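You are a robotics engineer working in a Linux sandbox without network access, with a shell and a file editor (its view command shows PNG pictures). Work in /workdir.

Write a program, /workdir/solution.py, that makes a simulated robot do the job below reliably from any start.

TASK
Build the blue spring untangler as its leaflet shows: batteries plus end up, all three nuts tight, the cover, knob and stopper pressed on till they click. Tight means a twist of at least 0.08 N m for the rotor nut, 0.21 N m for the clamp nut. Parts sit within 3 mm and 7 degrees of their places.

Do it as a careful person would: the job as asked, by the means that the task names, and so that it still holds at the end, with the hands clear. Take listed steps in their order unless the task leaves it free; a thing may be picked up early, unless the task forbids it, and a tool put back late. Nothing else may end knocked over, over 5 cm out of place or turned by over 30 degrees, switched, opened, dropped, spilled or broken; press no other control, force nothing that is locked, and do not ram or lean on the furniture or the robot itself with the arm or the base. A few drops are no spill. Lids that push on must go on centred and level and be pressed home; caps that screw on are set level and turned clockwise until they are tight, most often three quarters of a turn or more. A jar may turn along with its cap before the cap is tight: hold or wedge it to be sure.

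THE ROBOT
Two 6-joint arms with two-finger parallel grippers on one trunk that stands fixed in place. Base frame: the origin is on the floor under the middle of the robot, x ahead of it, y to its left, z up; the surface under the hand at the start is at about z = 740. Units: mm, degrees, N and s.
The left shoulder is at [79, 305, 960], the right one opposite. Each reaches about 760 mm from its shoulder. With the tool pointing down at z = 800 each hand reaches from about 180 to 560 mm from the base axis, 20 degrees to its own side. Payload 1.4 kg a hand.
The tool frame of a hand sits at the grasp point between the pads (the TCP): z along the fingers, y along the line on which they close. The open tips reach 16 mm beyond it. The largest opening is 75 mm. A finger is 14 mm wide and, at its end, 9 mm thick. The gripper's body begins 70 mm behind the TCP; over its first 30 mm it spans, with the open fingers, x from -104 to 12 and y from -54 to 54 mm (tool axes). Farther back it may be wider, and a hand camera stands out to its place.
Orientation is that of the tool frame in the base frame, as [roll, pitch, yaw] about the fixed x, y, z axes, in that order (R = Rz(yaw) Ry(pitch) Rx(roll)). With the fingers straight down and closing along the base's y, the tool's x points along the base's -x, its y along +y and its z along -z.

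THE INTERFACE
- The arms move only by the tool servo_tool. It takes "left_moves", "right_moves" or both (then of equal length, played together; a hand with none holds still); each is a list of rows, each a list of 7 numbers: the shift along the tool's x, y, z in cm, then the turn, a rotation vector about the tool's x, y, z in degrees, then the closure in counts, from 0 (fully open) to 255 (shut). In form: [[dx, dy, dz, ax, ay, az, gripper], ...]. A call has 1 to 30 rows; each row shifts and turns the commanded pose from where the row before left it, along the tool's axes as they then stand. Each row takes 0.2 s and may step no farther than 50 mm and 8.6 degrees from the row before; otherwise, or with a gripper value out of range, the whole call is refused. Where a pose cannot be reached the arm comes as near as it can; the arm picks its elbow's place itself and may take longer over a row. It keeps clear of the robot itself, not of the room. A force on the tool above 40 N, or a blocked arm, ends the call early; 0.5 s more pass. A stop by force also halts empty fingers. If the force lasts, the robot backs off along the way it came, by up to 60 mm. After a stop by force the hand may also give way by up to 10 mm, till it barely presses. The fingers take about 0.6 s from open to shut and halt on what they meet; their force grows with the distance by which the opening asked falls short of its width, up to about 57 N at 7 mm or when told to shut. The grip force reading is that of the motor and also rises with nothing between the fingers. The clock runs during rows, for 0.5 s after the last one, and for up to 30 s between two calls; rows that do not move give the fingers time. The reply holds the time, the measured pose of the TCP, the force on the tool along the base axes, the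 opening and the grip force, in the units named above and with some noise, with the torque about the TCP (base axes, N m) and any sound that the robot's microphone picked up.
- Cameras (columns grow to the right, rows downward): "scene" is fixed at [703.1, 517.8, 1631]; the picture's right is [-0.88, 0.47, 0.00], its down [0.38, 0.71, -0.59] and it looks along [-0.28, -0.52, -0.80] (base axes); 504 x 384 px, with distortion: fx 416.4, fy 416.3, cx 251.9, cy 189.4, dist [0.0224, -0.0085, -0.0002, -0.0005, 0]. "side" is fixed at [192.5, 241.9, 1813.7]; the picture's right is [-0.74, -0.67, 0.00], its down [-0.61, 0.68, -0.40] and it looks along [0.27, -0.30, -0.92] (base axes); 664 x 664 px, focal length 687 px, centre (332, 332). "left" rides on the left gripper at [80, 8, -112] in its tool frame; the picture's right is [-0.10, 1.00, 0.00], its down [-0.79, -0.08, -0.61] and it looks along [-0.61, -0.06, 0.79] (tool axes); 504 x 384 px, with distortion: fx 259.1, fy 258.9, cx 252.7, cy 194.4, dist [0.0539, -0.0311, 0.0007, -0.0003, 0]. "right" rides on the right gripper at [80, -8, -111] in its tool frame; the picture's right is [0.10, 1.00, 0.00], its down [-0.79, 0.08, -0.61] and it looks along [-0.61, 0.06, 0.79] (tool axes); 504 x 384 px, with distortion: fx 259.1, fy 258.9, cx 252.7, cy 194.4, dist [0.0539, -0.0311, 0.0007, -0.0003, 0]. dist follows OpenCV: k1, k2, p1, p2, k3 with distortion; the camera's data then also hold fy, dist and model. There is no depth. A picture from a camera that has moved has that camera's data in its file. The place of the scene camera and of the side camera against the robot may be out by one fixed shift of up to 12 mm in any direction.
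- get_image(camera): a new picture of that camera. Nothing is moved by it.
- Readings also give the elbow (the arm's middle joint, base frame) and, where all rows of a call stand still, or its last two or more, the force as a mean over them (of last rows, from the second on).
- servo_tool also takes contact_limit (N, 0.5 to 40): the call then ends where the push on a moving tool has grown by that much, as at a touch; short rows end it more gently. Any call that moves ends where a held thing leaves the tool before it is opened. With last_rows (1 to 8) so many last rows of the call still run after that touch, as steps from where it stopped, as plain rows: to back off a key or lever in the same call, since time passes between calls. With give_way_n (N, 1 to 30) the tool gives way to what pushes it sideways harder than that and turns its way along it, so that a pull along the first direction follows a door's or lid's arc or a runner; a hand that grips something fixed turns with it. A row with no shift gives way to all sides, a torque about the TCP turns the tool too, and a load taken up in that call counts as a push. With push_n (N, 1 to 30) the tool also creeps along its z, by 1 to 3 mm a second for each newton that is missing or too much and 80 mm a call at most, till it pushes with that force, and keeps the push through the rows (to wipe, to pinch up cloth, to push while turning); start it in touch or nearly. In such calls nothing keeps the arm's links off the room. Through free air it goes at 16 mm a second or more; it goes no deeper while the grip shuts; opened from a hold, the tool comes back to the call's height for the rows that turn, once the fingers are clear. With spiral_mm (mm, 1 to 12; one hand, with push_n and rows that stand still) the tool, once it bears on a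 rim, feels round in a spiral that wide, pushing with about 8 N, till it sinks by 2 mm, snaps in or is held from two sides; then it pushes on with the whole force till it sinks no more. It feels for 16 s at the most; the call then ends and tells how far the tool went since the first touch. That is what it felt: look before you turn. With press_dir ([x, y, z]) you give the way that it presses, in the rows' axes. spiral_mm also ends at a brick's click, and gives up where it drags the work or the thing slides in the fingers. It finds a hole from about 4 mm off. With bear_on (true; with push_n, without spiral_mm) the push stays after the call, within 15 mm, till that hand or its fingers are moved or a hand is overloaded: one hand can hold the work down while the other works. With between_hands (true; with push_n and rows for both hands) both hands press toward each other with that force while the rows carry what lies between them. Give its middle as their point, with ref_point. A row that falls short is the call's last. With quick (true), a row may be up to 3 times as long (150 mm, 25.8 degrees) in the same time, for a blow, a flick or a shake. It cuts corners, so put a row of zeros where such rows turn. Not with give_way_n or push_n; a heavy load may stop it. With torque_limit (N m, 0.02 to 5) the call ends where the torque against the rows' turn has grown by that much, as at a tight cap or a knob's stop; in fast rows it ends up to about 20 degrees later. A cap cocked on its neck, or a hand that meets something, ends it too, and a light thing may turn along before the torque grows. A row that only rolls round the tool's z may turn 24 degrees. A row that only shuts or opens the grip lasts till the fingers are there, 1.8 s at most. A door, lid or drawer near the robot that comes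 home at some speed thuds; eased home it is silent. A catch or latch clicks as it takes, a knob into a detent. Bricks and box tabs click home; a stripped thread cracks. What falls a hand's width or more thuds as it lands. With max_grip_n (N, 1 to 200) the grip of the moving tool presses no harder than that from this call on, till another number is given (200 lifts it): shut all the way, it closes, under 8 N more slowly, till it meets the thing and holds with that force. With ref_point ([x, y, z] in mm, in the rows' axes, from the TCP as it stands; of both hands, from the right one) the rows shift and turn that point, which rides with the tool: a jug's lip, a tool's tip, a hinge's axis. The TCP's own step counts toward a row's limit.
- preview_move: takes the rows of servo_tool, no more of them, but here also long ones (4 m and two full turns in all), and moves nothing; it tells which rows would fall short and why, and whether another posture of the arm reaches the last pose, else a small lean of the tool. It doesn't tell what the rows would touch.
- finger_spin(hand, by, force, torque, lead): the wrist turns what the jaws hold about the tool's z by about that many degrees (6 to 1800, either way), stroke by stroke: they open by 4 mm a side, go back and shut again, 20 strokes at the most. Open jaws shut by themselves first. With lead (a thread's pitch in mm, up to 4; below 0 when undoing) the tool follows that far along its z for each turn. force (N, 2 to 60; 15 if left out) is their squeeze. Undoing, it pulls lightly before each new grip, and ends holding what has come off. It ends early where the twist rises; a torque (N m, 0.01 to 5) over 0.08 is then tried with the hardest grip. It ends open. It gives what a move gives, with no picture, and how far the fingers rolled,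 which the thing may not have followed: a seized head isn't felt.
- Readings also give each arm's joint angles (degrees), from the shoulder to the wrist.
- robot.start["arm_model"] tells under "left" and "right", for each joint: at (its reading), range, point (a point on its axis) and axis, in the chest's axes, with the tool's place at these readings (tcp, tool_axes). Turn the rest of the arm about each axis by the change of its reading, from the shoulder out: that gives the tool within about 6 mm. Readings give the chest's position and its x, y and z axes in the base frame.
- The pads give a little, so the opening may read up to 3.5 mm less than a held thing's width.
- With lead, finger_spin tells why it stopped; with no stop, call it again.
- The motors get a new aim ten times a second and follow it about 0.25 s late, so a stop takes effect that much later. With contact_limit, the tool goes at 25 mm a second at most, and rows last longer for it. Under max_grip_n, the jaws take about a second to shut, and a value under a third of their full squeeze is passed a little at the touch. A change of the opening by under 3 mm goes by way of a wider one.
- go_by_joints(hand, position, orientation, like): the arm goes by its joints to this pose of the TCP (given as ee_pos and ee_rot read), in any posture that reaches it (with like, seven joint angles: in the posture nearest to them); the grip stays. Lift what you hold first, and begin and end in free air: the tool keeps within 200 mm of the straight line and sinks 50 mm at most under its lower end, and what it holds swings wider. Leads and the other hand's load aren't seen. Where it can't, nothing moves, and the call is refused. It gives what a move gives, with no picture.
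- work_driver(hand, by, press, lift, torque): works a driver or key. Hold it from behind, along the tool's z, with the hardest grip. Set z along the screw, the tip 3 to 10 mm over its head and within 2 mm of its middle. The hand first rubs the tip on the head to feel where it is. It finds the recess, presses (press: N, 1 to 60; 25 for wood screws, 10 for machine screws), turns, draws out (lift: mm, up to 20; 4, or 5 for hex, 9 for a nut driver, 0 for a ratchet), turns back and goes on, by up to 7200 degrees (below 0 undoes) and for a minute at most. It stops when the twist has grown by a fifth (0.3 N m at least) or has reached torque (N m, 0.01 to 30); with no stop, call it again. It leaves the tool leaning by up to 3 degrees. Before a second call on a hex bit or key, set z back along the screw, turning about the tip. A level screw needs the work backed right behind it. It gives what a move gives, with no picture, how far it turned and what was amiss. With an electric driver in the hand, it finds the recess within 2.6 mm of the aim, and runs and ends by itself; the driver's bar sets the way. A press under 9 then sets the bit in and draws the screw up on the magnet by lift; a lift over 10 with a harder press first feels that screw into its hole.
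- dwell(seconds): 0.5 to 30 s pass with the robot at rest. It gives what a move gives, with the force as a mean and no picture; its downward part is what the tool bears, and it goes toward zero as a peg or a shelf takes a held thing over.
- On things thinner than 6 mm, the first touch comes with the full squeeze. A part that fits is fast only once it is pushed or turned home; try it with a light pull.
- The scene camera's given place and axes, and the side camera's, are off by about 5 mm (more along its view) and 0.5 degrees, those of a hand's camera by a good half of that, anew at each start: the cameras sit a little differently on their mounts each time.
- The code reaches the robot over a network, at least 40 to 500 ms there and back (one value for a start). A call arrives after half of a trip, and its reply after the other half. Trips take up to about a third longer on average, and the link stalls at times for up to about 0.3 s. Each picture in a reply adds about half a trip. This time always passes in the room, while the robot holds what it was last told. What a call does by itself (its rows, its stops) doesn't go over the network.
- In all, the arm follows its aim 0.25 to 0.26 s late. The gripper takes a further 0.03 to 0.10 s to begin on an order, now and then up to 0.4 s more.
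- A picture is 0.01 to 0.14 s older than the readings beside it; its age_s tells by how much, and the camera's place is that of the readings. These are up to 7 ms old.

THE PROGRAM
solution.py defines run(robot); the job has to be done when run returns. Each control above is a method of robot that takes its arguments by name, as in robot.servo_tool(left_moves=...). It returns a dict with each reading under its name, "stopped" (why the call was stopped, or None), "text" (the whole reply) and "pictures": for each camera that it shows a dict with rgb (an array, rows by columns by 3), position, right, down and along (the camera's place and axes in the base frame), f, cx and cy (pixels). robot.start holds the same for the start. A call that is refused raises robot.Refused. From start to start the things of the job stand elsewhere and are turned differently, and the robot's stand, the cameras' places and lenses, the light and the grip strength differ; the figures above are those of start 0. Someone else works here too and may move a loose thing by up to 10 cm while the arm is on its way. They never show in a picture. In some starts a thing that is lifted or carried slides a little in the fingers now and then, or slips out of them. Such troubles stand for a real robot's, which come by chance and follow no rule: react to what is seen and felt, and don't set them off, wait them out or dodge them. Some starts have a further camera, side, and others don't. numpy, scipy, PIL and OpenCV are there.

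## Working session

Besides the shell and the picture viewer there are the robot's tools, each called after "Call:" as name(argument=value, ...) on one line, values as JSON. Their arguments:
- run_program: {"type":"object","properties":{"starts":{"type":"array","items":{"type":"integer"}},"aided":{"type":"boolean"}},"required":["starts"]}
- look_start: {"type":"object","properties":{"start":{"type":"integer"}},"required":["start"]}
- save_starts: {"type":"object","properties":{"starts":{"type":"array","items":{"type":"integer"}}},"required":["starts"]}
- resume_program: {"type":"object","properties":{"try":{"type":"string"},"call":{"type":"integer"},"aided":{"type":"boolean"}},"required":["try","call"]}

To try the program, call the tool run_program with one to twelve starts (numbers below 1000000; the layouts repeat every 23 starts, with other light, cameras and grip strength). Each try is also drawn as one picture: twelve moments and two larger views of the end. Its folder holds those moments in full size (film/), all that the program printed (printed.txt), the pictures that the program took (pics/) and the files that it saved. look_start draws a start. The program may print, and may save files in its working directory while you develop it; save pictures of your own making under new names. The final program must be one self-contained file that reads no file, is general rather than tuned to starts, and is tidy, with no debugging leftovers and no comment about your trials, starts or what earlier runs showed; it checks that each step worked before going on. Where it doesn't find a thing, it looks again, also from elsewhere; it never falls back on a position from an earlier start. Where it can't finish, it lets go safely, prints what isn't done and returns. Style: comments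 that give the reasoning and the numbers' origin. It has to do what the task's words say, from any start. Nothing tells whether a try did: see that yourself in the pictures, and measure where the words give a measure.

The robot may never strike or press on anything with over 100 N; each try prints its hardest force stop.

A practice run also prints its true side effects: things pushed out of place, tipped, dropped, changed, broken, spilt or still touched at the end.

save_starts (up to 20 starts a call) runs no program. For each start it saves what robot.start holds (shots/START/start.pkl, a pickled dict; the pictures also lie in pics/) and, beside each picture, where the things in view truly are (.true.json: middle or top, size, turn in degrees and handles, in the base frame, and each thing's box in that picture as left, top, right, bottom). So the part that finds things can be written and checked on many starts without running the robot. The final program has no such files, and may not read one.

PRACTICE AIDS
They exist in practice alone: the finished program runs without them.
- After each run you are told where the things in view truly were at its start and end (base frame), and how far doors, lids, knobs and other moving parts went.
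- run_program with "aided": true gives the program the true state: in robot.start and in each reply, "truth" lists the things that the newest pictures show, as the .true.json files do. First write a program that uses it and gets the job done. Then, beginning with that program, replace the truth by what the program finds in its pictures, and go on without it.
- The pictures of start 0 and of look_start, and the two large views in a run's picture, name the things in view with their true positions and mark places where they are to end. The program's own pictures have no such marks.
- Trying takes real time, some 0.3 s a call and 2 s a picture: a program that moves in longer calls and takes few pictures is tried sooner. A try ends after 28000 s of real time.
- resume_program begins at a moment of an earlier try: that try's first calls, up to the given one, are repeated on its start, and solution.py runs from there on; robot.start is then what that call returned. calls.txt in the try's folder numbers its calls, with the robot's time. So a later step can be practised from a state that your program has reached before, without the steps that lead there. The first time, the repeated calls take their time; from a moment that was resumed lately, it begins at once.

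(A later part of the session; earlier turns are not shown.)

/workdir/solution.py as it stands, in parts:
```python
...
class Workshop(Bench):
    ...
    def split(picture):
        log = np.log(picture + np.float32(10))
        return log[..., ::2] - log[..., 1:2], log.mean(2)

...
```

View /workdir/v/a.png

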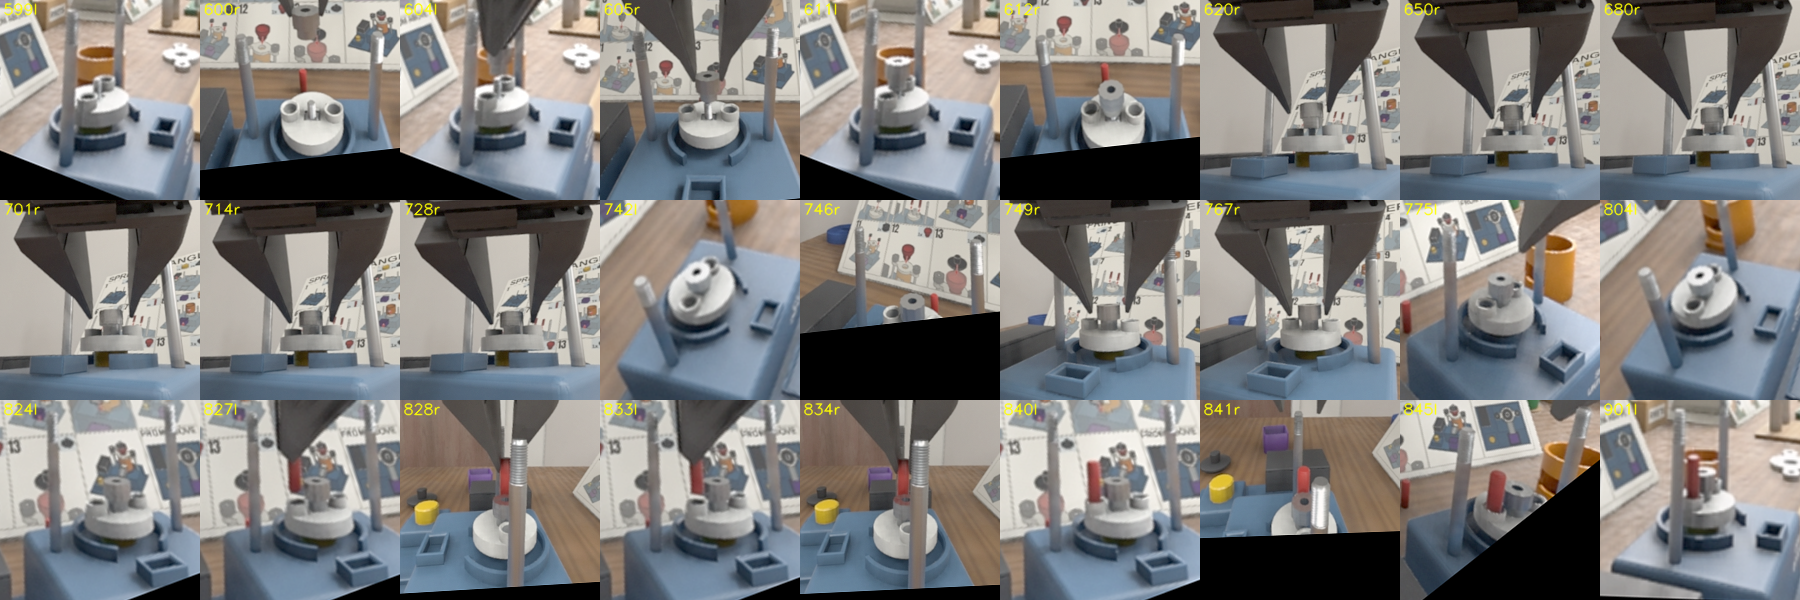

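```bash
cd /workdir && python3 - <<'EOF'
import ast,tokenize,io
src=open('solution.py').read()
out=[]
for t in tokenize.generate_tokens(io.StringIO(src).readline):
    if t.type==tokenize.COMMENT: out.append((t.start[0],t.string))
    if t.type==tokenize.STRING and t.string.startswith('"""'): out.append((t.start[0],' '.join(t.string.strip('"').split())))
for n,s in out:
    if not(473>n>202) and n<2160: print(n,s)
EOF
```

```text
1 Build the spring untangler with two soft arms, guided by the two hand cameras. The arms read their own pose some millimetres and degrees wrong, while the parts fit with about half a millimetre to spare. So whatever matters is measured in pictures: shapes of the base, the parts and the fingers are laid on the edges that a camera sees, and one Kalman filter keeps what that tells about the arms and the part in hand. One hand works; the other looks on from the side, which gives the depth that the working hand's camera lacks. Units: mm, degrees, N. Poses are 4 x 4 matrices in the robot's base frame.
23 Something did not go as planned; the step is to be taken up anew from what can be seen.
27 The robot has felt a held thing move in the fingers.
31 The job can't be finished.
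34 # ---------------------------------------------------------------- poses
80 Pose from a shift (mm) and a rotation vector (rad).
89 Takes a twist from the frame T to the frame that T is given in.
95 Covariance of a twist whose six errors are independent.
120 Angle between the pose's z and the vertical.
124 # ---------------------------------------------------------------- the arm's links
125 # Lengths and ranges are those of robot.start["arm_model"]. The six joints that move are, in this order:
126 # shoulder yaw, shoulder pitch, elbow, wrist pitch, wrist side tilt, roll.
131 # with the elbow any straighter the arm stays short of its aim, and its friction reads as a large force
137 # the slab that carries the shoulders, as the fixed cameras show it
141 side is 1 for the left arm and -1 for the right.
146 Frames of the six joints and of the tool.
158 Joint angles (elbow up) for one tool pose or a stack of them. An arm that is too short by up to 10 mm points at the pose with its elbow bent by least degrees; beyond that, NaN.
179 Shift of a point that rides with the tool (mm) and turn of the tool (rad) per radian of each joint.
186 How far the nearer of the wrist's two joints is from the slab.
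195 Cost of a posture: infinite beyond the joints' ends, and rising near them and as the elbow straightens. The robot refuses to bring its wrist within about 50 mm of the slab.
475 # ---------------------------------------------------------------- laying shapes on pictures
483 One picture with its lens. T is the camera's pose; hidden marks the pixels that are not to be used.
492 # the root evens out edges in light and in shade; differences of hue count double
498 Pixels of points given in the camera's frame.
508 Directions in the camera's frame through pixels.
524 Mask of a mesh given in the camera's frame, grown by so many pixels; each face may have its own value.
539 The triangles of a mesh (camera frame) that face the camera, ready for rays.
550 For rays through the points P: the first face met (-1: none) and how far along that is (1: at P).
563 The points on a mesh's edges that the camera sees, with the brighter side where that is known. T is the mesh's pose in the camera's frame, others a Scene of what else is there, step the spacing in pixels.
586 # light comes from above: a level face is about twice as bright as an upright one of the same stuff
595 # close beside something that stands in front, it is that thing's edge that would be found
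600 Pixels, the edges' normals in the picture, and the shift along them per mm of the mesh's axes.
608 Along each normal: the offsets (px) of the sharpest changes of colour, and their strengths.
620 The pose T of a mesh in the camera's frame that lays its edges on the picture's. expected and doubt (a covariance) say where it should be; the search begins at start, sigmas pixels wide. H is the information that the picture gave, count the number of edge points, share the part of them that found an edge, and proof that share with weak edges counting less.
644 # neighbouring points err together, hence one pixel for each and not the 0.3 that they scatter
656 The pose T with the camera turned, by up to reach px, so that most edges lie on edges of their direction.
677 # ---------------------------------------------------------------- what is believed
680 A pose T, and how its twist depends (J) on the errors of the belief.
694 A Kalman filter over named values, each of them a pose or six angles.
720 Take in a fit that began from predict() with this doubt; large corrections need a second pass.
733 # ---------------------------------------------------------------- an arm
736 Moves one arm by its joints. q are the joint angles as read, aim the pose last asked for. The joints are springs with friction; STIFFNESS (N mm per radian) and STICK (degrees that a joint stays behind) were measured on the robot. Shaking the aim to and fro by a little more than STICK frees them. The belief holds the arm's errors: it reads its joints wrong by fixed offsets, its camera sits a little off on the hand (mount), and what is left over (play) changes as the arm moves.
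771 What was known of the play fades over about 120 mm or 25 degrees; the shoulder's yaw has backlash besides.
788 Where the tool truly is, now or at the reading q.
799 The readings at which the tool truly has the pose (or poses) T.
803 The robot keeps the readings within the joints' ranges, but the joints' stops go by their true angles.
807 The nearest reading that leaves 3 degrees to those limits, for shaking and sag.
833 Set the aim to where the arm is. Rows count from it; it is unknown after a stop, and drifts over time.
843 A fresh start with an empty hand, whose fingers go to this opening with the next move.
847 Tool poses along a way of joint angles, one or more for each; at pace 1, 40 mm or 8 degrees apart at most.
858 Aim at these joint angles in turn, in calls of 30 rows.
873 The shoulder's friction grows with its load, by about a third from a middling to a full reach.
878 How far the tool is from where it would be at the reading q (mm); height counts by the factor upright.
882 Come to rest at the reading q, in free air. Each try scatters by 0.7 mm sideways and up to 3 mm in height; the mean of what is missing, as under a part's weight, is added to the aim.
898 Readings along the straight way from here to the tool pose T.
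908 Straight to the tool pose T, shaking on the way so that friction doesn't bend the line.
913 Move the fingers while the arm stands still; then it may go on along a way.
920 How far the aim must lie beyond the posture q for each newton of a push at this point.
924 Go straight down to the tool pose T, then push down at the point with these forces, a row for each. Meanwhile the aim circles at these radii, and turns to and fro about the point by wiggle degrees for each mm of them. An aim that simply lay deeper would push the part outward as well.
939 Drag what the hand holds along this straight way; the pull grows by a newton whenever it stalls.
951 # ---------------------------------------------------------------- what goes where
954 One part's place. depth: how far it goes down from where it first could catch on something. on: the step whose part carries this one. click: it is pressed home. pitch and torque: it is screwed down. beside: it comes down this far beside its seat (along x), where it would graze a taller part. part is what has been let go in the seat. home: it has clicked, or a nut has been run down; tight comes last. thread is how far a nut has yet to go, by the count of its strokes: both sorts take six turns.
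968 What is in the seat counts as a loose part again.
979 Whether the part is in this seat, rightly or not.
984 In the leaflet's order; of two like parts the farther goes first, so that the nearer doesn't hide its place.
1004 A part as last seen; T is its pose in the frame of the untangler's base, and score how surely it is there.
1022 Either end of a lying peg may become its top.
1026 # ---------------------------------------------------------------- grips
1027 # A grip is a heading about the part's z and an angle about the line on which the fingers close (0: from
1028 # straight above). The steps are finer near the steepest angles at which the hand still clears the table.
1031 # a hand comes straight down this far: more than the deepest seat and the tallest part above a grip
1035 Tool poses on a part at this angle, the longest hold first, and what each costs. The tips stay above the kind's floor, and 2 mm over the table that the part lies on in the pose rest; for a part as thin as a peg they brush it. Of like holds, the one in the middle of the fingertip keeps the rest of the hand farthest off.
1057 Every grip that a part offers as it lies: the fingers must close nearly level. G is the tool's pose on the held part and reach its pose before the fingers close. They differ only for the makeshift grips, which are drawn at random: off centre, with the tips alone, or askew so that the closing fingers turn the part into line.
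1100 What each grip G costs an arm with the part at each of the poses; the way is checked only when asked. Pairs of a pose and a grip with the same key put the hand in the same place.
1117 # at 10 degrees of tilt a push straight down puts no moment on the soft wrist
1123 Choose the opening that leaves most room on the way straight down, and add the cost of what it leaves.
1141 The grips that cost least here, with what each costs besides.
1153 Cost of passing this close (mm); the hand's place is good to about 1.5 mm.
1158 The cheapest way for one arm to take a part from one site to another; cost is infinite if there is none.
1184 Everything on the table, and the search for ways to move the parts about on it. All is kept in the frame of the untangler's base. That is loose; room is where this frame lay at first.
1190 # a dearer carry is worth setting the part down on the way
1200 The base has left the pose before; what is not fixed to it has stayed where it was.
1219 A seat that another part provides goes with that part as it was seen to lie, level.
1227 Tool poses like those at which something went wrong cost more.
1228 # 20 degrees or 20 mm away, a third of the cost is left
1237 For each arm, the site where the part is taken up.
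1241 For each arm, the site where the part is put down, turned by any of the turns.
1255 What it costs at best to take the part up where it lies.
1261 Free places on the table: the easiest, and the easiest for the left arm, the right, and both.
1276 The top of the closed battery cover: from there a small part can be taken with the hand nearly level, which on the table its camera forbids, and only so does a hand from afar get between the posts.
1283 The first carry of the best way that stands the part on a free spot and goes on from there to the seat.
1289 # the hand can't tilt through quite a right angle, but a part let go leaning by 7 degrees stands up
1308 A carry that lays a part that stands on its head on its side; let go 20 degrees short, it topples there.
1318 A carry to an easy spot by whatever grip is to be had; the part stays lying as it lies. One that lies on its side is laid so that the hand can come at it from both ends.
1338 A loose part that stands on this one or hangs over it.
1348 What comes next for this step: the part to carry, the carry, and whether it ends in the seat. A part other than the step's own is just to be got out of the way.
1368 # it is hard to get at: a makeshift grip may do better, above all once a neighbour is out of the way
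1376 For turning a nut: the arm, the grip, the opening, and the headings of a stroke, clockwise.
1384 # short strokes take time
1398 Points of the base with all that is fitted to it.
1402 A loose part between the base and the leaflet, where the posts keep every hand from it. Once the base has been pulled away there is no more to be done about that, and none counts.
1413 The best shift of the base to free such a part, the space that it sweeps, and the parts that stand in that. It ends 38 mm from where it stood at first, toward the robot, which keeps it within 5 cm of its place.
1430 The carry that takes the base by its handle along this way.
1439 A loose part that would be much harder to take once the steps before its own are done.
1450 # ---------------------------------------------------------------- looking and getting about
1452 # kept in free air, where an arm trails its aim and sags by up to a centimetre
1460 The bench with the two arms: pictures that correct the belief, and ways through the air. focus is the part that the belief follows; holder is the arm that has it, if any. fallen lists the kinds of which one has been dropped: only such a part is ever taken to lie upside down. aimed is the tool pose at which a hand was last sent to work.
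1467 # a hand's camera hangs upside down
1477 A snap is the nearest part that could click doing so; a pop is the nearest that had clicked coming loose.
1489 Follow a part that rests somewhere, known this well along and about the base's axes.
1499 The pose of the part in focus in the base's frame, brought up to date.
1513 Fit a mesh, whose pose anchor() estimates, among the other meshes; learn from the fit if it is good. It is good if the share least of its edge points lie on edges; where few are in sight, three quarters must.
1523 # how far off the mesh may be in the picture says how widely to search
1539 Fit again with more doubt about a thing that may have slid; the doubt stays only if the fit is good.
1547 Where the base does not fit, it may have slid; that is believed only if it then fits much better.
1570 A picture of the part in focus; whether that was where it should be, or had only slid in the fingers. Among the leaflet's print, two thirds of a small part's edges can be found by chance; a slide must do better.
1584 Points of the arm at the reading q, with what it holds.
1590 A function of the arm's reading: its distance from the room, and from the other arm in those postures. The other arm counts 35 mm larger, since the robot keeps a distance of its own. While a part is missing, it might stand anywhere.
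1607 Readings from q straight up until the hand is that far from all things, or else to where it is farthest.
1618 Postures through which to go, as low as keeps the margin, and the share of the margin that they keep. Where an end has less room than that, the way need only gain room as it leaves it. If no plain way will do, the corners of the best are shaken at random, so many times.
1629 # each some 15 mm at the tool
1651 Go to the reading goal, first straight up out of any tight place, and with a pause at each corner. The other arm makes room if it is in the way, there or at the reading then.
1677 Go this high over the tool pose T, and higher until there is room all round; returns how high.
1685 Straight up, until there is room all round, or as far as the arm reaches.
1703 The cost and the reading of the best place from which to see the points (world). It should look along none of the directions unlike, and keep clear of the other arm in those postures. The points are put 22 degrees off the camera's axis, in the middle of what the fingers leave free.
1736 The base's pose from a fixed camera, or None: the largest patches of its blue, then the shape's edges.
1755 To within the 15 mm to which the fixed cameras' places are known; if need be with the arms drawn back.
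1768 Pictures of the base from several sides, and of the fingers at several openings, tell the arm's errors. Until the first of them the hand may be 40 mm off, so it keeps well away.
1787 # ---------------------------------------------------------------- finding the parts
1794 How well each pixel fits each of the kit's colours, from 0 to 1; the masks show grey fingers and the table. Logarithms of red and blue over green don't change with the light. Hues and least strengths are those measured on the parts; wood has hue -45 and strength 0.3. Where the table shines it is as grey as a part, so a grey part must also stand out from the table round it.
1818 The trials whose first entry is highest, in that order.
1823 The turns about the vertical that give a part in this rest another look.
1830 Finds parts by their colour and outline in one picture, and proves them by their edges in several. A part seen clearly scores over 0.7 and one in poor light over 0.55; shadows, sheen and parts taken for other parts mostly stay under 0.55. So a middling score counts only once no better has turned up.
1838 # of one colour and girth, so that either is tried wherever one is sought
1844 Give a picture what the finder needs: the camera's place in the base's frame, and the colours.
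1859 Note in each picture what is known to stand in it, and mark the pixels where that might pass for a part. The base's blue and the tray pass for none (0), the plate only for light ones (1), the rest for any (2).
1874 The paint of this kind's colour, where nothing that is known accounts for it.
1878 Its foot is where wood gives way to paper; it stands within 25 mm and 8 degrees of its usual place.
1892 Unexplained patches of the kind's colour and about its size: how promising each is, and its grid cell.
1901 How well the outline of a part that lies so fits the paint near this pixel, and its pose where it does.
1920 The share of the part's painted faces that is in sight, and how much of that has the right colour.
1933 Move a part to where its edges fit all these views best; with reach (px), from farther off. Returns the evidence, which grows with the edges found and so tells like poses apart, the score, and the part.
1953 # standing is by far the likeliest way to lie
1958 The height of what a part stands on that is seen at this cell. That is what lies behind it in the picture; but the plate and the tray, both 9 mm high, are so small that it is better to ask what would be straight under the part if it stood that high.
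1970 The score and the pose of a part of this kind at this cell of a view, by it and the three nearest others.
1981 # of its paint, which was matched
1988 # the base's shaded sides and hollows look much like grey parts, and only a dropped one is likely to be there
1992 A near view that shows a doubtful part counts as much as all that went before.
2002 Set the part down exactly on what is under it, if it rests nearly so; whether it could be there at all.
2021 Add a part if it could be there; one seen less well that it touches or doubles is to be found anew.
2029 Add the missing parts that the fresh views show; returns the doubtful ones. The plate comes first, since others may stand on it, and then the most promising.
2053 A picture of these points (base's frame), from a side that the views don't show, by the arm better placed.
2074 Strike off the loose parts that are gone from all the views, so many or more, that show their place. One that was pushed a little leaves some of its colour there, but few of its edges. Returns whether any was.
2093 Look about until no part is missing: closely at doubtful things, else where one is likeliest to be yet. That is where little has been seen, and near the place where one went missing. It may have taken the place of another as it fell; and after a while, it may also have been knocked over.
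2138 Find a loose part anew in close pictures from two sides, and any that these show to be gone.
```

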